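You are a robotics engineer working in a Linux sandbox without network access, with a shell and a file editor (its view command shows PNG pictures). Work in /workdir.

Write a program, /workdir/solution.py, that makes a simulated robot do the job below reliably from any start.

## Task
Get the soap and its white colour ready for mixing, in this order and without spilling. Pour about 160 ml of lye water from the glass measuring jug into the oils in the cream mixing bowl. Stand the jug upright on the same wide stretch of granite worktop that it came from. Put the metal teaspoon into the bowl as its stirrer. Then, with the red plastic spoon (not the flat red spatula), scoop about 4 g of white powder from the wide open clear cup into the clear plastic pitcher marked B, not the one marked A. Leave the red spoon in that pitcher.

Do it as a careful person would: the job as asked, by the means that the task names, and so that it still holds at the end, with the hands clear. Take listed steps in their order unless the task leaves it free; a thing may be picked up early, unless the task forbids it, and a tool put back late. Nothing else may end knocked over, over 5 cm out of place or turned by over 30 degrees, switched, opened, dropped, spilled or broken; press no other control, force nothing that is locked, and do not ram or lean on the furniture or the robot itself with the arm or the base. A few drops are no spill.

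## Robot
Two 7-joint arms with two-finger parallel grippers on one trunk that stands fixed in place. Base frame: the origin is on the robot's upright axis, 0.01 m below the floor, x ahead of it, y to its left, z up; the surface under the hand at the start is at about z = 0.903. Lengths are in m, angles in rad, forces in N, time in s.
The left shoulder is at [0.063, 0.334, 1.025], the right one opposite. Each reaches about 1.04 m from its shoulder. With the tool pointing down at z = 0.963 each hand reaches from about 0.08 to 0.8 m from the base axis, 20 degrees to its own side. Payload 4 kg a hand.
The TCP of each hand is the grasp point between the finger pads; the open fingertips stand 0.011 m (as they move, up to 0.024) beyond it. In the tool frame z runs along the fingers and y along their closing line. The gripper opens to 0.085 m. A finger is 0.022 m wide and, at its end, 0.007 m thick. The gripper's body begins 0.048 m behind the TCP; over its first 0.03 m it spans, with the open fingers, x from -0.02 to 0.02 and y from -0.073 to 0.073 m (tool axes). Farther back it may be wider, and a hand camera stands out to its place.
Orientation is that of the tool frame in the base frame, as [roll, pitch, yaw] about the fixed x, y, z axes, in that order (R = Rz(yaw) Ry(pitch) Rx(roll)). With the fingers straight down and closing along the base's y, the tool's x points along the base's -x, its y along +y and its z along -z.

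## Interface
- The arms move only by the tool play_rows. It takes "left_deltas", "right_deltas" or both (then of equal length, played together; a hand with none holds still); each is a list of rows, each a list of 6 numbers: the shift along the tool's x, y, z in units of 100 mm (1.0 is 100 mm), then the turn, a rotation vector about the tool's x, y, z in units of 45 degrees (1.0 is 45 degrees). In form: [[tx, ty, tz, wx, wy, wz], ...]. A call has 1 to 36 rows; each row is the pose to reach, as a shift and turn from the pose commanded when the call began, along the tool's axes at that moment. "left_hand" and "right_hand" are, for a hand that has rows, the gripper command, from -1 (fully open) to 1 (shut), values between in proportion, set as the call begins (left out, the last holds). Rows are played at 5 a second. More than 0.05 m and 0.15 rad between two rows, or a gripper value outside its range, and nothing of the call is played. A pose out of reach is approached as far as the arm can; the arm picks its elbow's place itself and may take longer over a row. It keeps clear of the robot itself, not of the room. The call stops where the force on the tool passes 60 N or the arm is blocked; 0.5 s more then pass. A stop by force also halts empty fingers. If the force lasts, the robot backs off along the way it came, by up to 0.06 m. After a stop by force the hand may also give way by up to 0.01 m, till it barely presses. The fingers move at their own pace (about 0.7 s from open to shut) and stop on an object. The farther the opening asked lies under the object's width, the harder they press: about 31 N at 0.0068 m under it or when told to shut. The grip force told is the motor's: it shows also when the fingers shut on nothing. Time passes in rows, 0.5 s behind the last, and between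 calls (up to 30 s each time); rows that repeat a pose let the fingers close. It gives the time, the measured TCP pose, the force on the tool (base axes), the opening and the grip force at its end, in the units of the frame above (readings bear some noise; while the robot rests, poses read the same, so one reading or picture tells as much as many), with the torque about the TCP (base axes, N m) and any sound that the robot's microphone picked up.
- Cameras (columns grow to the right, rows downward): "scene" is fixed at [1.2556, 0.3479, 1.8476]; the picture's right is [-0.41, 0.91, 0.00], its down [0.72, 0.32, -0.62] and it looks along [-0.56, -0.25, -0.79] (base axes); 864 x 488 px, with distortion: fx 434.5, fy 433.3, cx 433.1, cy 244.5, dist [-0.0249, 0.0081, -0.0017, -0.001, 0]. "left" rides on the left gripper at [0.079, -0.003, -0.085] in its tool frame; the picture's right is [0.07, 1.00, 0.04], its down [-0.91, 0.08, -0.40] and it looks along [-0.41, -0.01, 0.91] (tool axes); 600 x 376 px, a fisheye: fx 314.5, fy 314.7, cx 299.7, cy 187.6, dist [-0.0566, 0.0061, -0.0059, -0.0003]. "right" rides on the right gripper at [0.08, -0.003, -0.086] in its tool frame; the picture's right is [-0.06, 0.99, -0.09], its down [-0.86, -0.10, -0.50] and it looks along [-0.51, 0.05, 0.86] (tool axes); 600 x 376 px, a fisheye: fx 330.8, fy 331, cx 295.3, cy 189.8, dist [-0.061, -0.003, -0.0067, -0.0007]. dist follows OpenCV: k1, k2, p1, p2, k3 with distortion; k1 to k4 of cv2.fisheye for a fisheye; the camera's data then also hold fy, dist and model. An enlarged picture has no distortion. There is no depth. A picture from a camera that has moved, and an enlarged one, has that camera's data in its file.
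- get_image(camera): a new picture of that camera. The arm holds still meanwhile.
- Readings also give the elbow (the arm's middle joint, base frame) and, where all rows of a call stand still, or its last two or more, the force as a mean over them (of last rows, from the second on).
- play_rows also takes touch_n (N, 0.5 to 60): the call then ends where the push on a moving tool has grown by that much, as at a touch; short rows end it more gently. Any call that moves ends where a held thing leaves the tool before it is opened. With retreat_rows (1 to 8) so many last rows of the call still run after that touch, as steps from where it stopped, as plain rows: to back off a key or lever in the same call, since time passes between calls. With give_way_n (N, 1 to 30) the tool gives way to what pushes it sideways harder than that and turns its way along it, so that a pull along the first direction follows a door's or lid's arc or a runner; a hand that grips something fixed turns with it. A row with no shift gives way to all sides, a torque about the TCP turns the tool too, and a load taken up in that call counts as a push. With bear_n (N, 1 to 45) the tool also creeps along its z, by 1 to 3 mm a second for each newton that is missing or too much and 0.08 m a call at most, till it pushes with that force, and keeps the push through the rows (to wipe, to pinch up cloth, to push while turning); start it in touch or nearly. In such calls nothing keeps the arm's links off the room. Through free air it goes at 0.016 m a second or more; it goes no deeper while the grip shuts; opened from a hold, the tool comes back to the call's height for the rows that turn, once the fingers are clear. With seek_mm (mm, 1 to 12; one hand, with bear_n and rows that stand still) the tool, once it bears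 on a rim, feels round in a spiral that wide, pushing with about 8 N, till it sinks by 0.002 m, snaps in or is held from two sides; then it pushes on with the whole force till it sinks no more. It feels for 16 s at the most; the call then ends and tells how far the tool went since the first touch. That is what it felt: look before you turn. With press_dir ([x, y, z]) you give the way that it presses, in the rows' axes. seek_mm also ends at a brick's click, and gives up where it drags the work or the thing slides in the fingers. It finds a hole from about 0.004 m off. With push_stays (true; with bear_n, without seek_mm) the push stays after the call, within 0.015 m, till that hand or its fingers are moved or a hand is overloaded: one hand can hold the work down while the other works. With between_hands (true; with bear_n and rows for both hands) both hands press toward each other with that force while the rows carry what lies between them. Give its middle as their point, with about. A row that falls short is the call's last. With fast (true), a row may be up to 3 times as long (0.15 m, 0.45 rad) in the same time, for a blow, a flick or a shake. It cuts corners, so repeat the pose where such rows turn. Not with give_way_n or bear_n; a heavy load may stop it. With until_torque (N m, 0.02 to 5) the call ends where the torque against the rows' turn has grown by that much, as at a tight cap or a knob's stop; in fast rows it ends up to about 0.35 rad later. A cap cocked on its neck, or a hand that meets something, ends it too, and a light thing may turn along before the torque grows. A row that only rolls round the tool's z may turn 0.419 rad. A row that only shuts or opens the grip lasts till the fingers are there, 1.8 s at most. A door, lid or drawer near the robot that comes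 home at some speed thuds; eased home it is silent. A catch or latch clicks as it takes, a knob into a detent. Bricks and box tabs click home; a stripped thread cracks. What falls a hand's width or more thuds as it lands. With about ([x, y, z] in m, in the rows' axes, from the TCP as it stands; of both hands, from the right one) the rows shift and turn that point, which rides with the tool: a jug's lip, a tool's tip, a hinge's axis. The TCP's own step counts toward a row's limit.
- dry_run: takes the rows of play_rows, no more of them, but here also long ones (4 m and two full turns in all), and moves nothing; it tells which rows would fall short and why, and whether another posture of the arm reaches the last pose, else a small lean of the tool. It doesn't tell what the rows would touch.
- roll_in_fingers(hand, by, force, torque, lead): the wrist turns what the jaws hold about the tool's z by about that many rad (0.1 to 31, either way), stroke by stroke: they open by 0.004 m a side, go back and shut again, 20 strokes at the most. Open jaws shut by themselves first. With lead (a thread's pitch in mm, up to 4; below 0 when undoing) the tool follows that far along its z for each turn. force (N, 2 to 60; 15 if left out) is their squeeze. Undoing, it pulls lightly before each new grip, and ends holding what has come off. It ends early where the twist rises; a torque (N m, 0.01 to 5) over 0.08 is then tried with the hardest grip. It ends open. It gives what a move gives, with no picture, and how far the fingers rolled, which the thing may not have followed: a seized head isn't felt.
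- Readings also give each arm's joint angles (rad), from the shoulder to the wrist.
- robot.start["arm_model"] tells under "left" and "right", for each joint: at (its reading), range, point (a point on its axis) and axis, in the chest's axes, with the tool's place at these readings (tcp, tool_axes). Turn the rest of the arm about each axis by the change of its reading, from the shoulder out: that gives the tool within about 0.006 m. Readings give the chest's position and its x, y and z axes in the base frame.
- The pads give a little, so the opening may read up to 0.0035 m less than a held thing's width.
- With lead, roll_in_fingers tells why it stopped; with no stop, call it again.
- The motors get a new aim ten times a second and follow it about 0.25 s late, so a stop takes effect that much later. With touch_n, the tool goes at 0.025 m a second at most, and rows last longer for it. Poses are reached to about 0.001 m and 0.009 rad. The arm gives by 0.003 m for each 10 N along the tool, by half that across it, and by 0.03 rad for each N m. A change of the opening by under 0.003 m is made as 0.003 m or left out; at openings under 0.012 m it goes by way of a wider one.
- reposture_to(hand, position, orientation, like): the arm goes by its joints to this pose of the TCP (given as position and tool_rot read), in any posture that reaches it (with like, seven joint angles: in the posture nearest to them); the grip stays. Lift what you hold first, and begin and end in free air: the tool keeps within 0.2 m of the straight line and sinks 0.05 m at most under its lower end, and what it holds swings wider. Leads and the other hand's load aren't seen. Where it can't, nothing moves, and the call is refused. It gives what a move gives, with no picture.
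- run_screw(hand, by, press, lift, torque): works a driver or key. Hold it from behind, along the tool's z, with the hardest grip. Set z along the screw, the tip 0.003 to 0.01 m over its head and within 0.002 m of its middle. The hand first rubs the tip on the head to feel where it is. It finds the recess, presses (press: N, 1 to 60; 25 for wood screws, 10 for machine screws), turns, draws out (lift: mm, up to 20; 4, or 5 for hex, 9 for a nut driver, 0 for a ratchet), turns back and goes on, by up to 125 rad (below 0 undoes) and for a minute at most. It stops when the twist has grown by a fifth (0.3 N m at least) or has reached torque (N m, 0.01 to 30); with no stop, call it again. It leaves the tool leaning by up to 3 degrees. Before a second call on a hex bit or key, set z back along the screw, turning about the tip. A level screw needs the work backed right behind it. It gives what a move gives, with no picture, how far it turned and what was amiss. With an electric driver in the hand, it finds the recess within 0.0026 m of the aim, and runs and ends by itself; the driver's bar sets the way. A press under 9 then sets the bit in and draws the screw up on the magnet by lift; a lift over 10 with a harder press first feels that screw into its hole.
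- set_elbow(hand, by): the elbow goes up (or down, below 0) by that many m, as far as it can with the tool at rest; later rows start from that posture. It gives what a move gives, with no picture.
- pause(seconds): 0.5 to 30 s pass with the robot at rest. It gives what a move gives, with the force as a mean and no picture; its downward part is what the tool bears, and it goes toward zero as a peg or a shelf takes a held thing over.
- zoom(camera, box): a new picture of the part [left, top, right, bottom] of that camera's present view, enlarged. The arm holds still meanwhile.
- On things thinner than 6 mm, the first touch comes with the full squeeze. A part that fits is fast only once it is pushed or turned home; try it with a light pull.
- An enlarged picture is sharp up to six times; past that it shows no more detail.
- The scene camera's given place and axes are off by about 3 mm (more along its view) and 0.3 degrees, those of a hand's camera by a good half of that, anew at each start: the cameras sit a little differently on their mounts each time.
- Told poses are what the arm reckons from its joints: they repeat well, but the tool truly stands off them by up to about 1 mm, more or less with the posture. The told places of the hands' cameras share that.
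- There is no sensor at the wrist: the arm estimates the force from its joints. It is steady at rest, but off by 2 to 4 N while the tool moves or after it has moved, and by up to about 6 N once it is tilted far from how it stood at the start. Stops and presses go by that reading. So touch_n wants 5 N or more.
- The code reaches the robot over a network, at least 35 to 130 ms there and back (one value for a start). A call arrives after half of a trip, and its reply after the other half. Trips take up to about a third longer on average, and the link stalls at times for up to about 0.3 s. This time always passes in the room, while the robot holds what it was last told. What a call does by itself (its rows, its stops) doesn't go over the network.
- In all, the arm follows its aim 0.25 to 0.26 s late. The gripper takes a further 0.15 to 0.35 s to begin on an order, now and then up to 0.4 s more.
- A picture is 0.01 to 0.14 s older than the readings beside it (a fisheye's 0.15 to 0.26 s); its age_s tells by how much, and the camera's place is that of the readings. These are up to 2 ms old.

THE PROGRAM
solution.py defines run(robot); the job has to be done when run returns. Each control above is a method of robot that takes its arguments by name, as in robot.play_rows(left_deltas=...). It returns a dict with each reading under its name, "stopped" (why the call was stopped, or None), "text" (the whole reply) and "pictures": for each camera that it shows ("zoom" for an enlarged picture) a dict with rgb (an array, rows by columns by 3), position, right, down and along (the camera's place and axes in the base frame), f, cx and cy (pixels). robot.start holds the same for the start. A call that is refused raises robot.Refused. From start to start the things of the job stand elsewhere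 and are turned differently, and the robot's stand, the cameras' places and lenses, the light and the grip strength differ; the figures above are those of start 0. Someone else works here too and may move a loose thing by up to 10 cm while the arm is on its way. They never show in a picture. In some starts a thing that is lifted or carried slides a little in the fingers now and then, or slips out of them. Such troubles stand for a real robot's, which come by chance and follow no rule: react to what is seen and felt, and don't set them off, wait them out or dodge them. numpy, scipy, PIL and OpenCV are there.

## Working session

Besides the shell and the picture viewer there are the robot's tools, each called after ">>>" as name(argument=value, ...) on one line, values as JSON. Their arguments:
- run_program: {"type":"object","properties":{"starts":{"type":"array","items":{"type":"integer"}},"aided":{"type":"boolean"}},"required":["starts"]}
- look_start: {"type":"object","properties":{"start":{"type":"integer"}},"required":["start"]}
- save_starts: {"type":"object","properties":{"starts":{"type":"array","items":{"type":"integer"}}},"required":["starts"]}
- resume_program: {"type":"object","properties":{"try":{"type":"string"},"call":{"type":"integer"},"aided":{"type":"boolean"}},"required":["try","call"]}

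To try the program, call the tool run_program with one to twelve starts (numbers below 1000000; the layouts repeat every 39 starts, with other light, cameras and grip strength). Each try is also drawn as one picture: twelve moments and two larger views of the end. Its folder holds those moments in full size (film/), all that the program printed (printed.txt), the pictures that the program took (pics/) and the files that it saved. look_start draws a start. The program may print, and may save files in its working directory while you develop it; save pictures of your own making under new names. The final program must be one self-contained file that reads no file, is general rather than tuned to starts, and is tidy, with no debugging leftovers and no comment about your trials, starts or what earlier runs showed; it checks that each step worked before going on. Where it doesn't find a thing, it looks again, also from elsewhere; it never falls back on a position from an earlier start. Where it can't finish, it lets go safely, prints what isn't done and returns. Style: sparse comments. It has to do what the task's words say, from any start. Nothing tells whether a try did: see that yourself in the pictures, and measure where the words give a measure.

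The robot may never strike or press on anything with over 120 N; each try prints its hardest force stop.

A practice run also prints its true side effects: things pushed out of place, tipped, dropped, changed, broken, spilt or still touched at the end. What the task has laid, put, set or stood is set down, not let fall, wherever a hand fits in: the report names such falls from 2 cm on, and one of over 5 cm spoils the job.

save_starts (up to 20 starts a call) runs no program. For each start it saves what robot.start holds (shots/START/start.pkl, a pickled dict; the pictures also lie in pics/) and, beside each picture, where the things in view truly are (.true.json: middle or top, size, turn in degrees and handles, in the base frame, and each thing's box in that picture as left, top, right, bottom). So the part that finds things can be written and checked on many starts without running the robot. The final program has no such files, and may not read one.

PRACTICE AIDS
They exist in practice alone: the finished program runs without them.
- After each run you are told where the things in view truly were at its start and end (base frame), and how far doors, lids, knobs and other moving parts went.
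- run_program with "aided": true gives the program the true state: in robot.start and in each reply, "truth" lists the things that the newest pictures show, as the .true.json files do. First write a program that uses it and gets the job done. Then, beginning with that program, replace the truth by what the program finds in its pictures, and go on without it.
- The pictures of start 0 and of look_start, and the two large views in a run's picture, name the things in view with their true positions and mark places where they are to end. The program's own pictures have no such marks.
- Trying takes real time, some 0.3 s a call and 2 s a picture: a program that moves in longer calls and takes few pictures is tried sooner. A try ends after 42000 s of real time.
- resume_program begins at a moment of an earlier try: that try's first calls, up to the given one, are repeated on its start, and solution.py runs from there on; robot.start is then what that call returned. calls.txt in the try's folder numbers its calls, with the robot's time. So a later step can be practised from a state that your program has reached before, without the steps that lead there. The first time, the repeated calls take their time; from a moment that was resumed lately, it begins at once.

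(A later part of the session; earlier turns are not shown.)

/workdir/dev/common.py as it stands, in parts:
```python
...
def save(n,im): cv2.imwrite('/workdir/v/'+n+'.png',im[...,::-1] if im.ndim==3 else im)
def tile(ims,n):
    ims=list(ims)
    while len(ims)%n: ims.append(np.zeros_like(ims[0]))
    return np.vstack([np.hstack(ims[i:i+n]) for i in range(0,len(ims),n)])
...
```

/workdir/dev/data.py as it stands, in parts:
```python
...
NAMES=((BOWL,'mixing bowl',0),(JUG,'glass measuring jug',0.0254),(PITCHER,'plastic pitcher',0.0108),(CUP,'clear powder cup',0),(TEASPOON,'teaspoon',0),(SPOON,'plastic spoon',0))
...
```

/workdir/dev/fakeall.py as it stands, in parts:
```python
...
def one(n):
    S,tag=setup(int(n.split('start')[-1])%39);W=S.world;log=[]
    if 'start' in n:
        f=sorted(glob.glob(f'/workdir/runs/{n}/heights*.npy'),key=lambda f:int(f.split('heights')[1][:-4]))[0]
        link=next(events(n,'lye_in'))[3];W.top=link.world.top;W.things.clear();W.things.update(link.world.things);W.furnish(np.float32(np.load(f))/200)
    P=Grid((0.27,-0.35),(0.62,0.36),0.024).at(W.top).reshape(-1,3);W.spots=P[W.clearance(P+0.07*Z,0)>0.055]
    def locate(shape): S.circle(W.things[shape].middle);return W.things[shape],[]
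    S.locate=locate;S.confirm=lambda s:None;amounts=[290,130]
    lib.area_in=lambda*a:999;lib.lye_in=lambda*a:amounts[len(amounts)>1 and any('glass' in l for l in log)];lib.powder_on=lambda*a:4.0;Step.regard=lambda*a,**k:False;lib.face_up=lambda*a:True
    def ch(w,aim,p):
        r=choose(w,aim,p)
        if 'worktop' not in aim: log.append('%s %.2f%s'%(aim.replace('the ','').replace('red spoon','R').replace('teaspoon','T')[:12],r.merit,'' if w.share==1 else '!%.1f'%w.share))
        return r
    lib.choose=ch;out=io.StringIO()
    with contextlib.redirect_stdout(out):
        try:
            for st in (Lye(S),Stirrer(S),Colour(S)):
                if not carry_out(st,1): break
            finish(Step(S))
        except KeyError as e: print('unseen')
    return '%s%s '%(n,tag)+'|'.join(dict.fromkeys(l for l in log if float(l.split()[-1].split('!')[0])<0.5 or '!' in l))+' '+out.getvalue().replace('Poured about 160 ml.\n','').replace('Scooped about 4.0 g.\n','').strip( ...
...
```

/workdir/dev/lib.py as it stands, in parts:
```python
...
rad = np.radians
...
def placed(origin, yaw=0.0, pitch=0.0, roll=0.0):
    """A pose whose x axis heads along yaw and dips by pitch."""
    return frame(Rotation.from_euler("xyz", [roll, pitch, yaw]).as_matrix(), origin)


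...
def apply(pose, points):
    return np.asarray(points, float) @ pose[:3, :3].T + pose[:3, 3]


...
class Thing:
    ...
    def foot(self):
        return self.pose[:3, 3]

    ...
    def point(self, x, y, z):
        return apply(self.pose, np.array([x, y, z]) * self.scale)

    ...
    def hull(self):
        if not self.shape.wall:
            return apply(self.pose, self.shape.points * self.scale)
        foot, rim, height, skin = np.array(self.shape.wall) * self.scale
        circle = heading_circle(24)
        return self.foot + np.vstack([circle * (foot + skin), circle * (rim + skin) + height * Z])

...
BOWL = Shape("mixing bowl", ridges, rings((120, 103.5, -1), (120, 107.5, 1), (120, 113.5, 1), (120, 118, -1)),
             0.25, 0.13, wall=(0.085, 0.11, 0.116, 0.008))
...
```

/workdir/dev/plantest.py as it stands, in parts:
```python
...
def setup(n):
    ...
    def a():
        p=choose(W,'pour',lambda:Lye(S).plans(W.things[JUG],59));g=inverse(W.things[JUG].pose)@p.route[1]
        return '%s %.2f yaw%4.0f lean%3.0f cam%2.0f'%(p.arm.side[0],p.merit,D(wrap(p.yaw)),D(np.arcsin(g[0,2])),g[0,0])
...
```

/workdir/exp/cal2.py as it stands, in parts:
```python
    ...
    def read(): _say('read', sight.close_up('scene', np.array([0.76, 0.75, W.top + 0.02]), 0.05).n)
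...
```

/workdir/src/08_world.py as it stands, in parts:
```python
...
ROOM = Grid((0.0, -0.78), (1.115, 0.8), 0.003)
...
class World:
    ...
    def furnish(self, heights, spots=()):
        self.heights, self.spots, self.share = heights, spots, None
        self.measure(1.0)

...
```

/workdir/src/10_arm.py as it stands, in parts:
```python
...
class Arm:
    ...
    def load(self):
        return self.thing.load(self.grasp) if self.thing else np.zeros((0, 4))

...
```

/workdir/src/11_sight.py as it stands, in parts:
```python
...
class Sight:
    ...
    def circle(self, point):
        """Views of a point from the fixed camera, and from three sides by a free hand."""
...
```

View /workdir/v/a.png

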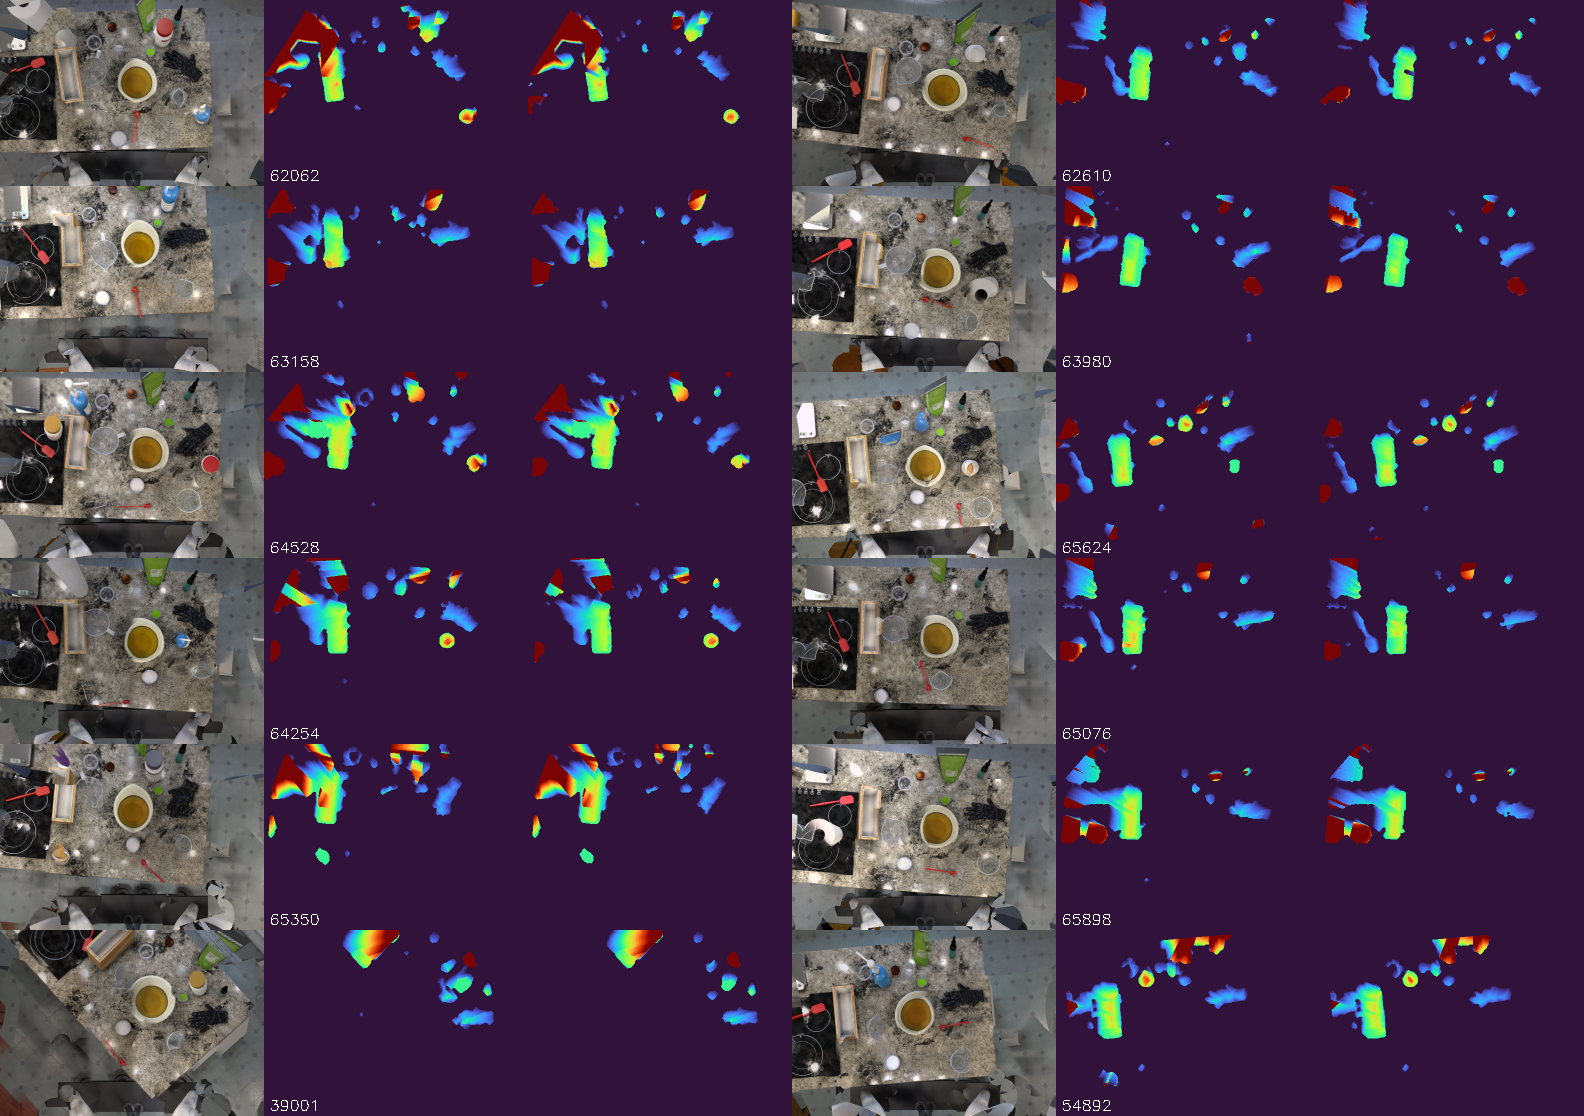

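```bash
cd /workdir && python3 - <<'E'
s=open('dev/fakeall.py').read()
s=s.replace("W.furnish(np.float32(np.load(f))/200)\n","W.furnish(np.float32(np.load(f))/200)\n        if os.path.exists(f'/workdir/cache/{n}.h.npy'): W.furnish(np.load(f'/workdir/cache/{n}.h.npy'))\n    W.pare=lambda:log.append('PARE 0')\n")
open('dev/fakeall.py','w').write(s)
E
export OPENBLAS_NUM_THREADS=1; python3 dev/fakeall.py $(cd runs; ls -d 041_*); grep -h -E "take right opening 0.00[3-6].*z 0.08|in_hand glass" runs/041_*/out.txt | cut -c1-110; cat dev/cpics.py; python3 dev/cpics.py 041_start66446 117:131 4 400
```

```text
041_start62062*  
041_start62610  take R 0.38 
041_start63158* take T 0.12 
041_start63980* take R 0.28 
041_start64254   
041_start64528  take T 0.46 
041_start65076* take T 0.35|take R 0.34 
041_start65350  take T 0.36 
041_start65624  PARE 0 Trouble: there is no way to pour from the jug.
041_start65898   
041_start66172  take T 0.33 
041_start66446  pour from ju 0.14|take R 0.46 
  #121 t150 take right opening 0.0048 z 0.0869 (0.0s)
  #123 t154 in_hand glass jug score 0.40 d [ 0.8  1.  -0.9] mm w [0.7 0.2 0.7] deg (0.2s)
  #131 t159 in_hand glass jug score 0.45 d [ 1.8  2.8 -2.4] mm w [ 1.6 -0.9  0.6] deg (0.1s)
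  #133 t163 in_hand glass jug score 0.23 d [ 2.4  1.4 -3.2] mm w [ 1.3 -0.9 -1.7] deg (0.2s)
  #138 t174 in_hand glass jug score 0.44 d [ 3.1  1.7 -2.2] mm w [ 1.4 -1.4 -0.5] deg (0.1s)
  #142 t184 in_hand glass jug score 0.38 d [ 2.9  1.4 -8.3] mm w [ 1.8 -1.3 -1.7] deg (0.2s)
  #117 t146 take right opening 0.0049 z 0.0836 (0.0s)
  #119 t149 in_hand glass jug score 0.32 d [-2.2  3.4 -0.8] mm w [1.  1.6 1. ] deg (0.1s)
  #126 t155 in_hand glass jug score 0.29 d [-2.8  0.9  0.1] mm w [-0.8  1.3  0. ] deg (0.2s)
  #128 t159 in_hand glass jug score 0.25 d [-1.6 -2.1  0.6] mm w [-1.5  0.4 -1.1] deg (0.1s)
  #133 t170 in_hand glass jug score 0.29 d [-0.7 -1.5  0.4] mm w [-1.3 -0.  -1.3] deg (0.2s)
  #137 t181 in_hand glass jug score 0.39 d [-0.9  3.  -0.7] mm w [1.  0.9 1.7] deg (0.1s)
  #117 t168 take right opening 0.0060 z 0.0843 (0.0s)
  #119 t172 in_hand glass jug score 0.18 d [3.9 0.1 1.4] mm w [ 0.9 -1.   0.6] deg (0.1s)
  #126 t178 in_hand glass jug score 0.25 d [-2.7 -0.3 -0.1] mm w [ 0.3 -0.   0.7] deg (0.2s)
  #128 t182 in_hand glass jug score 0.13 d [1.2 0.2 0.3] mm w [ 0.7 -1.1 -1.1] deg (0.1s)
  #133 t195 in_hand glass jug score 0.24 d [-2.8  0.4  0.2] mm w [ 0.6 -0.1  1.8] deg (0.1s)
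  #137 t208 in_hand glass jug score 0.21 d [0.1 2.3 0.3] mm w [ 1.4 -0.4  0.5] deg (0.2s)
  #119 t156 take right opening 0.0044 z 0.0860 (0.0s)
  #121 t160 in_hand glass jug score 0.29 d [-0.8  1.  -0.3] mm w [-0.9  0.2  1.6] deg (0.2s)
  #129 t166 in_hand glass jug score 0.48 d [ 0.   1.2 -1.2] mm w [ 0.3  0.  -0.7] deg (0.2s)
  #131 t170 in_hand glass jug score 0.35 d [ 0.3  0.8 -0.7] mm w [-0.2 -0.8  0.9] deg (0.2s)
  #136 t181 in_hand glass jug score 0.47 d [-0.2  1.6 -0.9] mm w [ 0.8 -0.2 -0.4] deg (0.1s)
  #140 t193 in_hand glass jug score 0.44 d [-3.   1.7 -1.3] mm w [0.5 0.6 0.5] deg (0.2s)
  #119 t170 take right opening 0.0045 z 0.0871 (0.0s)
  #121 t173 in_hand glass jug score 0.26 d [-1.8  0.7 -1.1] mm w [0.3 1.1 1.5] deg (0.1s)
  #128 t180 in_hand glass jug score 0.31 d [ 0.1 -1.6 -1.5] mm w [-0.9 -0.7 -0.1] deg (0.2s)
  #130 t184 in_hand glass jug score 0.27 d [-1.8 -2.4 -1.5] mm w [-1.5  0.3  0.9] deg (0.1s)
  #135 t195 in_hand glass jug score 0.30 d [-1.1 -2.9 -0.6] mm w [-1.7  0.1  0.1] deg (0.2s)
  #139 t207 in_hand glass jug score 0.33 d [ 1.3 -0.9 -0.5] mm w [-0.5 -1.1 -0. ] deg (0.1s)
  #118 t175 take right opening 0.0044 z 0.0874 (0.0s)
  #120 t178 in_hand glass jug score 0.63 d [ 2.   1.6 -2. ] mm w [ 0.3 -1.2 -1.8] deg (0.1s)
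  #128 t185 in_hand glass jug score 0.52 d [-0.6 -0.  -0.8] mm w [-0.8 -0.1  1. ] deg (0.2s)
  #130 t189 in_hand glass jug score 0.47 d [-0.8 -0.8 -1.9] mm w [-1.   0.1  0.6] deg (0.1s)
  #135 t201 in_hand glass jug score 0.51 d [-0.3 -0.8 -2.3] mm w [-1.4 -0.3  1.8] deg (0.2s)
  #139 t214 in_hand glass jug score 0.61 d [ 1.3 -0.9 -2. ] mm w [-0.7 -0.9  0.3] deg (0.1s)
  #120 t174 take right opening 0.0047 z 0.0845 (0.0s)
  #122 t177 in_hand glass jug score 0.27 d [-0.8  0.3 -1.9] mm w [0.3 0.8 1.7] deg (0.1s)
  #129 t182 in_hand glass jug score 0.34 d [-1.3 -0.  -1.1] mm w [-0.8  0.4 -1. ] deg (0.1s)
  #131 t186 in_hand glass jug score 0.26 d [-2.5 -0.9 -1.6] mm w [-1.1  0.9 -0. ] deg (0.2s)
  #136 t197 in_hand glass jug score 0.31 d [-1.1  0.2 -1.3] mm w [-0.6  0.5 -0.4] deg (0.1s)
  #140 t208 in_hand glass jug score 0.27 d [-1.3  1.5 -2. ] mm w [0.4 1.1 1.2] deg (0.2s)
  #114 t144 take right opening 0.0060 z 0.0871 (0.0s)
  #116 t147 in_hand glass jug score 0.45 d [-1.3  1.5  0.9] mm w [ 0.6 -0.   0.5] deg (0.1s)
  #124 t153 in_hand glass jug score 0.38 d [-5.5  0.6 -1.5] mm w [ 0.2  1.7 -0.6] deg (0.2s)
  #126 t156 in_hand glass jug score 0.44 d [-1.2  3.4 -0.5] mm w [1.4 0.5 1.3] deg (0.1s)
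  #131 t167 in_hand glass jug score 0.42 d [-0.7  1.   0.1] mm w [0.5 0.  0.3] deg (0.2s)
  #135 t179 in_hand glass jug score 0.50 d [-6.1  3.6  0.1] mm w [1.4 4.7 0.1] deg (0.1s)
  #111 t152 take right opening 0.0043 z 0.0848 (0.0s)
  #113 t155 in_hand glass jug score 0.32 d [ 0.9 -0.   0.5] mm w [0.3 0.2 0.3] deg (0.1s)
  #120 t161 in_hand glass jug score 0.29 d [ 0.2 -0.5 -1.1] mm w [-1.2 -0.  -0. ] deg (0.2s)
  #122 t165 in_hand glass jug score 0.25 d [-1.  -2.  -0.2] mm w [-0.9 -0.   0.1] deg (0.1s)
  #127 t176 in_hand glass jug score 0.28 d [-1.3 -2.1  1.3] mm w [-1.2  0.5 -0.5] deg (0.2s)
  #131 t187 in_hand glass jug score 0.31 d [1.3 0.2 0.1] mm w [ 0.4 -0.2  0.7] deg (0.1s)
  #118 t155 take right opening 0.0043 z 0.0867 (0.0s)
  #120 t158 in_hand glass jug score 0.50 d [ 0.9 -0.7 -0.9] mm w [-0.7  0.1  0.7] deg (0.2s)
  #128 t166 in_hand glass jug score 0.51 d [ 0.9 -0.2 -1.6] mm w [-0.6 -1.  -0. ] deg (0.2s)
  #130 t169 in_hand glass jug score 0.44 d [-0.4  0.6 -1.5] mm w [-0.4  0.3  0.5] deg (0.1s)
  #135 t180 in_hand glass jug score 0.51 d [ 1.2 -0.8 -1.2] mm w [-0.8 -1.2 -0.6] deg (0.2s)
  #139 t192 in_hand glass jug score 0.51 d [ 2.1  0.7 -5.8] mm w [-1.  -0.4  0.4] deg (0.1s)
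  #117 t157 take right opening 0.0056 z 0.0871 (0.0s)
  #119 t160 in_hand glass jug score 0.57 d [-1.5  2.5 -1.7] mm w [ 0.6  0.4 -1.1] deg (0.1s)
  #127 t167 in_hand glass jug score 0.29 d [-6.9 -1.3 -0.2] mm w [-0.2  2.8  1.6] deg (0.2s)
  #129 t171 in_hand glass jug score 0.27 d [-9.7 -1.8  1.2] mm w [0.2 3.8 0.9] deg (0.2s)
# pictures by CALL number: cpics.py RUN a:b[,c:d] cols width [pat]
import sys;sys.path.insert(0,'/workdir/dev')
from common import *
def call_pics(run):
    d,L=load_log(run)
    fs=[f for f in sorted(glob.glob(d+'/pics/*.png'),key=lambda f:int(os.path.basename(f).split('_')[0])) if '/000_' not in f]
    return [(n,name,kw['camera'],fs.pop(0)) for n,name,kw,r in L if name in ('get_image','zoom') and fs]
if __name__=='__main__':
    cols=int(sys.argv[3]);w=int(sys.argv[4]);pat=sys.argv[5] if len(sys.argv)>5 else '';ims=[]
    for run,rs in zip(sys.argv[1].split('+'),sys.argv[2].split('+')):
        R=[tuple(map(int,(r.split(':')*2)[:2])) for r in rs.split(',')]
        for n,name,c,f in call_pics(run):
            if any(a<=n<=b for a,b in R) and pat in name+c:
                im=load_pic(f)['rgb'];s=w/max(im.shape[:2]);im=cv2.resize(im,None,fx=s,fy=s,interpolation=cv2.INTER_AREA)
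                cv2.putText(im,'%d %s'%(n,c),(3,14),0,0.45,(255,255,0),1);ims.append(im)
    save('a',tile(pad(ims),cols));print(len(ims))
9
```

View /workdir/v/a.png

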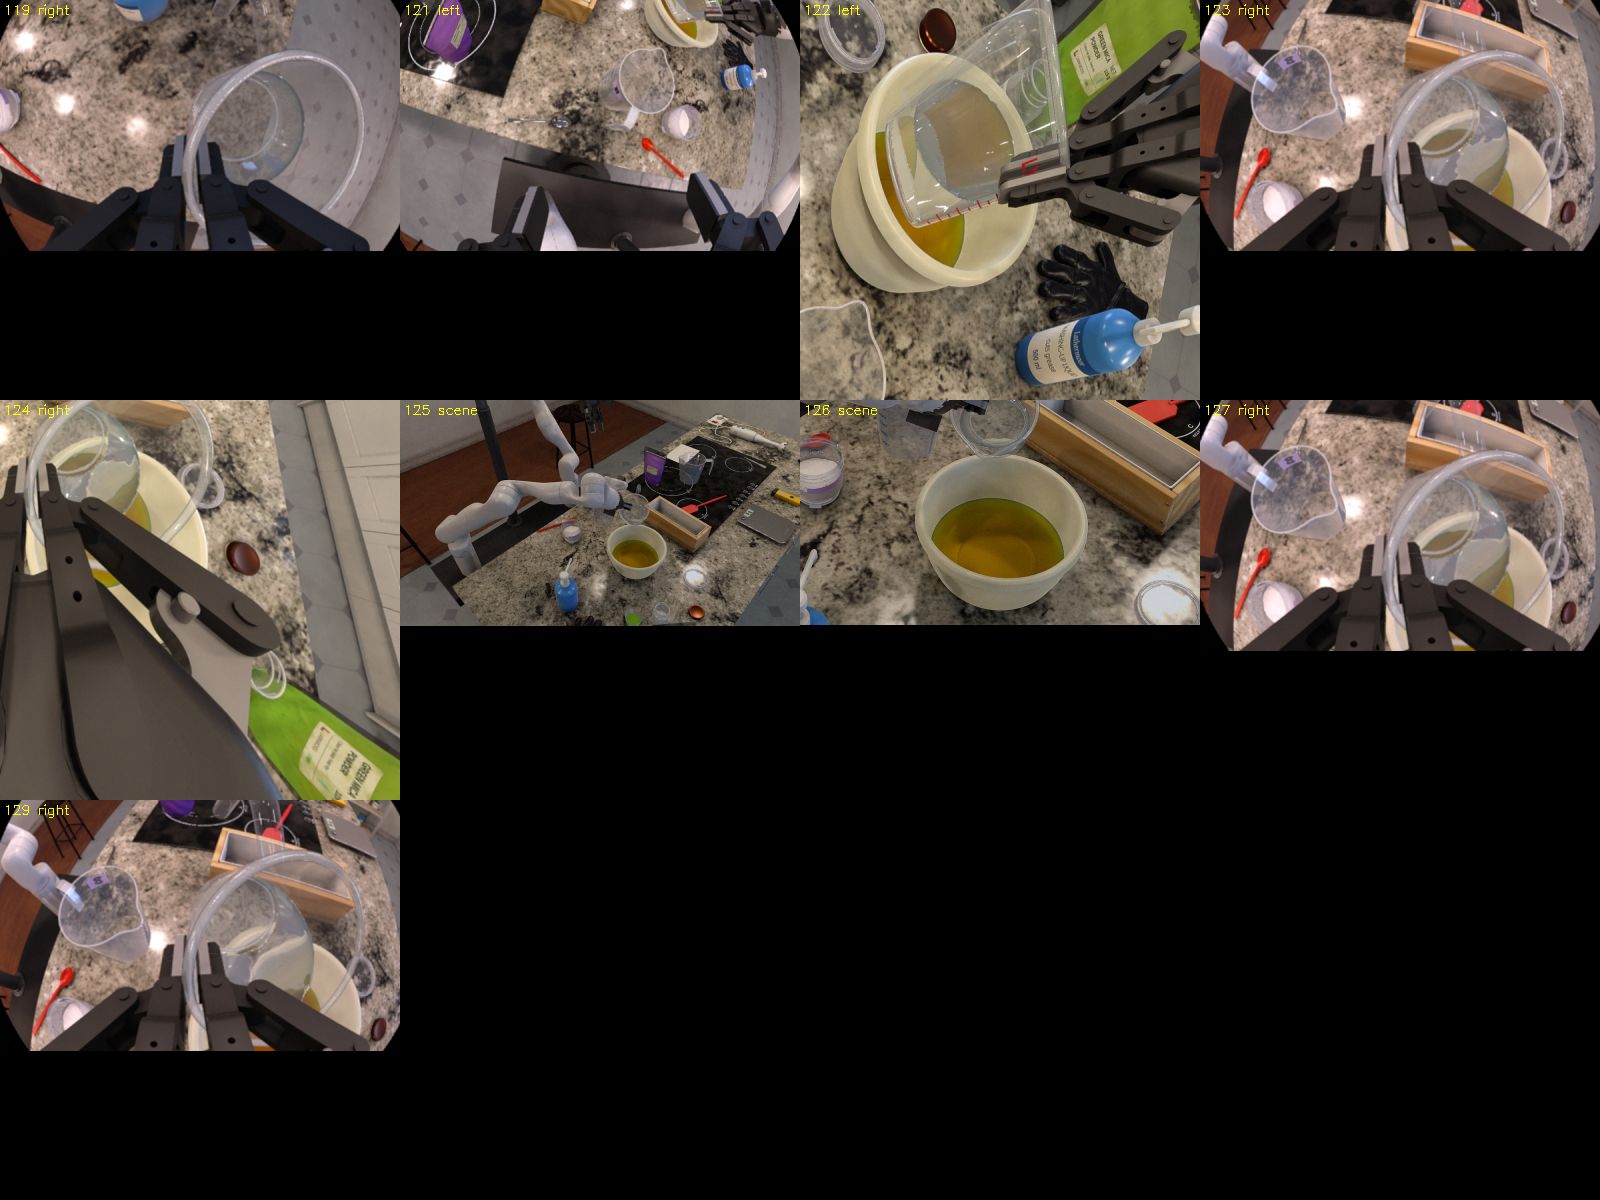

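```bash
cd /workdir && cat > /tmp/g.py <<'E'
import sys;sys.path.insert(0,'/workdir/dev')
from data import *
import collections
JOB={n for _,n,_ in NAMES}
def box(t):
    sx,sy=np.array(t['size'][:2])/2;u=np.linspace(-1,1,30)
    P=np.r_[np.c_[u*sx,0*u+sy],np.c_[u*sx,0*u-sy],np.c_[0*u+sx,u*sy],np.c_[0*u-sx,u*sy]]
    if abs(sx-sy)<0.004: a=np.linspace(0,7,80);P=sx*np.c_[np.cos(a),np.sin(a)]
    return apply(placed([*t['centre'][:2],0],rad(t['yaw'])),np.c_[P,0*P[:,0]])[:,:2]
G=collections.defaultdict(list);sizes={}
for n in range(39):
    T={}
    for c in ['scene','left','right']:
        for t in json.load(open(f'/workdir/shots/{n}/pics/000_{c}.true.json'))['things']:
            if t['name']=='plastic pitcher' and t['centre'][1]>0.42: t['name']='A'
            T.setdefault(t['name'],t)
    for k,t in T.items():
        if k not in JOB and 'centre' in t and 0.07<t['size'][2]<0.4 and max(t['size'])<0.4:
            sizes[k]=np.round(t['size'],3)
            for j in JOB&set(T): G[j].append((round(float(np.linalg.norm(box(t)[:,None]-box(T[j]),axis=2).min()),3),n,k[:10]))
for j in G: print(j,sorted(G[j])[:6])
print(sizes)
E
export OPENBLAS_NUM_THREADS=1; python3 /tmp/g.py
```

```text
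Traceback (most recent call last):
  File "/tmp/g.py", line 18, in <module>
    if k not in JOB and 'centre' in t and 0.07<t['size'][2]<0.4 and max(t['size'])<0.4:
                                               ~^^^^^^^^
KeyError: 'size'
```

```bash
cd /workdir && sed -i "s/'centre' in t and/'size' in t and 'centre' in t and/" /tmp/g.py && export OPENBLAS_NUM_THREADS=1; python3 /tmp/g.py
```

```text
teaspoon [(0.069, 25, 'shea butte'), (0.087, 23, 'kitchen ro'), (0.101, 7, 'washing-up'), (0.115, 18, 'kitchen ro'), (0.183, 30, 'funnel'), (0.2, 14, 'wooden soa')]
plastic spoon [(0.163, 14, 'blue mica '), (0.166, 26, 'shea butte'), (0.185, 20, 'kitchen ro'), (0.232, 28, 'purple mic'), (0.284, 11, 'washing-up'), (0.285, 7, 'kitchen ro')]
glass measuring jug [(0.021, 30, 'funnel'), (0.04, 29, 'washing-up'), (0.043, 7, 'kitchen ro'), (0.049, 28, 'purple mic'), (0.064, 13, 'washing-up'), (0.065, 16, 'kitchen ro')]
mixing bowl [(0.064, 30, 'funnel'), (0.077, 26, 'blue mica '), (0.085, 21, 'washing-up'), (0.088, 28, 'purple mic'), (0.103, 11, 'washing-up'), (0.108, 26, 'shea butte')]
clear powder cup [(0.157, 14, 'wooden soa'), (0.209, 21, 'washing-up'), (0.248, 7, 'washing-up'), (0.252, 29, 'washing-up'), (0.255, 23, 'kitchen ro'), (0.275, 26, 'shea butte')]
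plastic pitcher [(0.027, 14, 'wooden soa'), (0.09, 26, 'blue mica '), (0.162, 7, 'washing-up'), (0.251, 25, 'shea butte'), (0.258, 18, 'kitchen ro'), (0.284, 23, 'kitchen ro')]
{'washing-up liquid bottle': array([0.08 , 0.08 , 0.142]), 'kitchen roll': array([0.109, 0.109, 0.224]), 'blue mica pouch': array([0.129, 0.048, 0.2  ]), 'wooden soap mould': array([0.28 , 0.109, 0.088]), 'shea butter tub': array([0.093, 0.093, 0.11 ]), 'purple mica pouch': array([0.133, 0.05 , 0.205]), 'funnel': array([0.142, 0.121, 0.12 ])}
```

```bash
cd /workdir && cat > dev/mc.py <<'E'
# planning on shuffled layouts with near obstacles: mc.py first last
import sys;sys.path.insert(0,'/workdir/dev')
import fakeall,plantest
from plantest import *
FULL=None
def outline(t):
    return np.array([*t.hull(),*(t.point(x,0,z) for x,z,_ in t.shape.knobs)])[:,:2]
def gap(a,b): return np.linalg.norm(a[:,None]-b,axis=2).min()
def shuffled(seed):
    rng=np.random.default_rng(seed)
    while True:
        n=int(rng.integers(39));S,tag=plantest.setup(n);W=S.world
        if len(W.things)==6: break
    H=W.heights.copy();XY=ROOM.xy
    for sh,t in W.things.items():
        old=t.pose
        for _ in range(200):
            t.pose=placed(old[:3,3]+np.r_[rng.uniform(-1,1,2)*(0.03 if sh is BOWL else 0.06),0],rng.uniform(-np.pi,np.pi))
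            o=outline(t)
            if o[:,0].min()>0.14 and all(gap(o,outline(u))>0.02 and np.linalg.norm(t.foot-u.foot)>(0.13 if BOWL in (sh,u.shape) else 0.06) for u in W.things.values() if u is not t) and (not (H>0.06).any() or gap(o,XY[H>0.06][::5])>0.02): break
        else: t.pose=old
    note=''
    for _ in range(2):
        t=list(W.things.values())[rng.choice(6,p=[.15,.4,.1,.05,.2,.1])];r,h=[(0.045,0.22),(0.058,0.26),(0.05,0.12),(0.04,0.22)][rng.integers(4)]
        for _ in range(300):
            c=t.foot[:2]+rng.uniform(-0.3,0.3,2);g=[gap(c[None],outline(u))-r for u in W.things.values()]
            if c[0]>0.28 and min(g)>0.03 and gap(c[None],outline(t))-r<0.08 and np.linalg.norm(c-W.things[BOWL].foot[:2])>0.12:
                H[np.linalg.norm(XY-c,axis=2)<r]=h;note+=' %s:%.0f/%.0f'%(t.shape.name[:5],1000*(gap(c[None],outline(t))-r),h*100);break
    W.furnish(H);return S,' L%d%s'%(n,note)
def one(seed):
    fakeall.setup=lambda n:shuffled(seed)
    return fakeall.one(str(seed))
if __name__=='__main__':
    seeds=range(*map(int,sys.argv[1].split(':'))) if ':' in sys.argv[1] else map(int,sys.argv[1:])
    with Pool(2) as p:
        for o in p.imap(one,seeds):
            if 'Trouble' in o or '!' in o: print(o,flush=True)
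E
export OPENBLAS_NUM_THREADS=1; time timeout 570 python3 dev/mc.py 0:60
```

```text
3 L31 glass:60/22 teasp:34/12 pour from ju 0.44|PARE 0|take T 0.03!0.8|leave R in p 0.33 
9 L16 red s:51/22 teasp:59/12 PARE 0|pour from ju 0.47!0.6|take T 0.36 
11 L5 pitch:47/22 mixin:30/26 take T 0.08|take R 0.42 !! 130 left slack 0.47 err 0.003 [-1.1841  0.794  -1.1848  1.9849 -0.4396  1.286   0.4993]
12 L23 glass:51/26 teasp:55/12 pour from ju 0.34|take T 0.02 !! 61 left slack 0.03 err 0.0 [-1.1361 -0.2696 -0.9508  2.5032 -0.2039  0.6791 -2.5057]
  !! 62 left slack 0.03 err 0.0 [-1.1356 -0.2699 -0.95    2.503  -0.2041  0.6797 -2.5053]
  !! 63 left slack 0.03 err 0.0 [-1.1356 -0.2699 -0.95    2.503  -0.2041  0.6797 -2.5053]
  !! 64 left slack 0.03 err 0.0 [-1.1356 -0.2699 -0.95    2.503  -0.2041  0.6797 -2.5053]
  !! 65 left slack 0.03 err 0.0 [-1.1356 -0.2699 -0.95    2.503  -0.2041  0.6797 -2.5053]
  !! 66 left slack 0.03 err 0.0 [-0.9923 -0.4568 -0.6316  2.2802 -0.2244  1.1029 -2.3655]
18 L34 teasp:40/26 pitch:66/22 PARE 0 Trouble: there is no way to take the teaspoon.
24 L14 teasp:31/26 mixin:36/12 take T 0.06|take R 0.04|scoop 0.07 !! 152 left slack 0.02 err 0.0 [ 2.2882 -1.5759  0.3827  1.8655 -1.9112 -1.7803 -0.6827]
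  !! 153 left slack 0.01 err 0.0 [ 2.4397 -1.6425  0.06    1.8547 -1.8375 -1.9893  1.3532]
28 L25 mixin:72/22 glass:43/22 PARE 0|pour from ju 0.20!0.8|take T 0.40 
38 L9 teasp:38/26 glass:77/22 pour from ju 0.46|take T 0.21|take R 0.31|scoop 0.44 !! 65 left slack 0.02 err 0.0 [-1.3438 -0.1874 -1.1925  2.5116 -0.5344  0.3172 -2.6985]
  !! 66 left slack 0.02 err 0.0 [-1.3333 -0.1917 -1.1789  2.5094 -0.5366  0.3244 -2.6954]
  !! 67 left slack 0.02 err 0.0 [-1.3333 -0.1917 -1.1789  2.5094 -0.5366  0.3244 -2.6954]
  !! 68 left slack 0.02 err 0.0 [-1.3333 -0.1917 -1.1789  2.5094 -0.5366  0.3244 -2.6954]
  !! 69 left slack 0.02 err 0.0 [-1.3333 -0.1917 -1.1789  2.5094 -0.5366  0.3244 -2.6954]
  !! 70 left slack 0.03 err 0.0 [-1.1158 -0.4335 -0.7365  2.2992 -0.5236  0.8107 -2.6328]
41 L25 glass:30/22 mixin:66/12 PARE 0|pour from ju 0.08!0.6|take T 0.36|take R 0.43 
51 L14 glass:76/22 glass:63/22 take R 0.13 !! 118 right slack 0.04 err 0.0 [-0.0486 -0.1477  0.0288  2.4909  0.006   0.7983  1.1404]
  !! 119 right slack 0.04 err 0.0 [-0.0486 -0.1504  0.0287  2.4884  0.006   0.8035  1.1403]
  !! 120 right slack 0.04 err 0.0 [-0.0486 -0.1504  0.0287  2.4884  0.006   0.8035  1.1403]
  !! 121 right slack 0.04 err 0.0 [-0.0486 -0.1504  0.0287  2.4884  0.006   0.8035  1.1403]
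  !! 122 right slack 0.04 err 0.0 [-0.0486 -0.1504  0.0287  2.4884  0.006   0.8035  1.1403]
  !! 123 right slack 0.05 err 0.0 [-0.047  -0.3105  0.0237  2.2621  0.0079  1.1898  1.1342]
53 L29 glass:33/22 red s:72/22 PARE 0|pour from ju 0.08!0.8|put glass ju 0.29|take T 0.33|take R 0.49 
56 L14 powde:74/12 teasp:51/26 take R 0.22|scoop 0.35|put R down 0.00 Trouble: the left arm finds no free way.
  !! 131 left slack 0.04 err 0.0 [ 0.6446  1.3691  0.0166  0.292  -1.1843  1.9307  0.2377]
58 L19 teasp:41/26 glass:56/12 take T 0.34|take R 0.02|scoop 0.09 !! 152 left slack 0.03 err 0.0 [ 2.1448 -0.3262  0.6047  2.1673  1.103   1.7915 -0.5248]
  !! 153 left slack 0.05 err 0.0 [ 2.5295 -0.5824  0.8265  2.1669  1.1346  1.9934  1.4824]
real	6m57.456s
user	13m20.914s
sys	0m16.150s
```

```bash
cd /workdir && cat > /tmp/m.py <<'E'
import sys;sys.path.insert(0,'/workdir/dev')
from mc import *
ims=[]
for seed in map(int,sys.argv[1:]):
    S,note=shuffled(seed);W=S.world
    im=np.ascontiguousarray(cv2.applyColorMap(np.uint8(W.heights/0.26*255),cv2.COLORMAP_TURBO)[...,::-1])
    for t in W.things.values():
        cv2.polylines(im,[cv2.convexHull(np.int32((outline(t)[:, ::-1] - ROOM.low[::-1]) / ROOM.cell))],True,(255,255,255),1)
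    for a in S.link.arms: cv2.circle(im,tuple(np.int32((a.chain.shoulder[1::-1]-ROOM.low[::-1])/ROOM.cell).tolist()),15,(255,255,0))
    im=up(im);cv2.putText(im,str(seed)+note,(5,15),0,0.5,(255,255,255));ims.append(im)
save('a',tile(ims,3))
E
export OPENBLAS_NUM_THREADS=1; python3 /tmp/m.py 9 28 41 53 3 18 56 24 58
```

```text
(no output)
```

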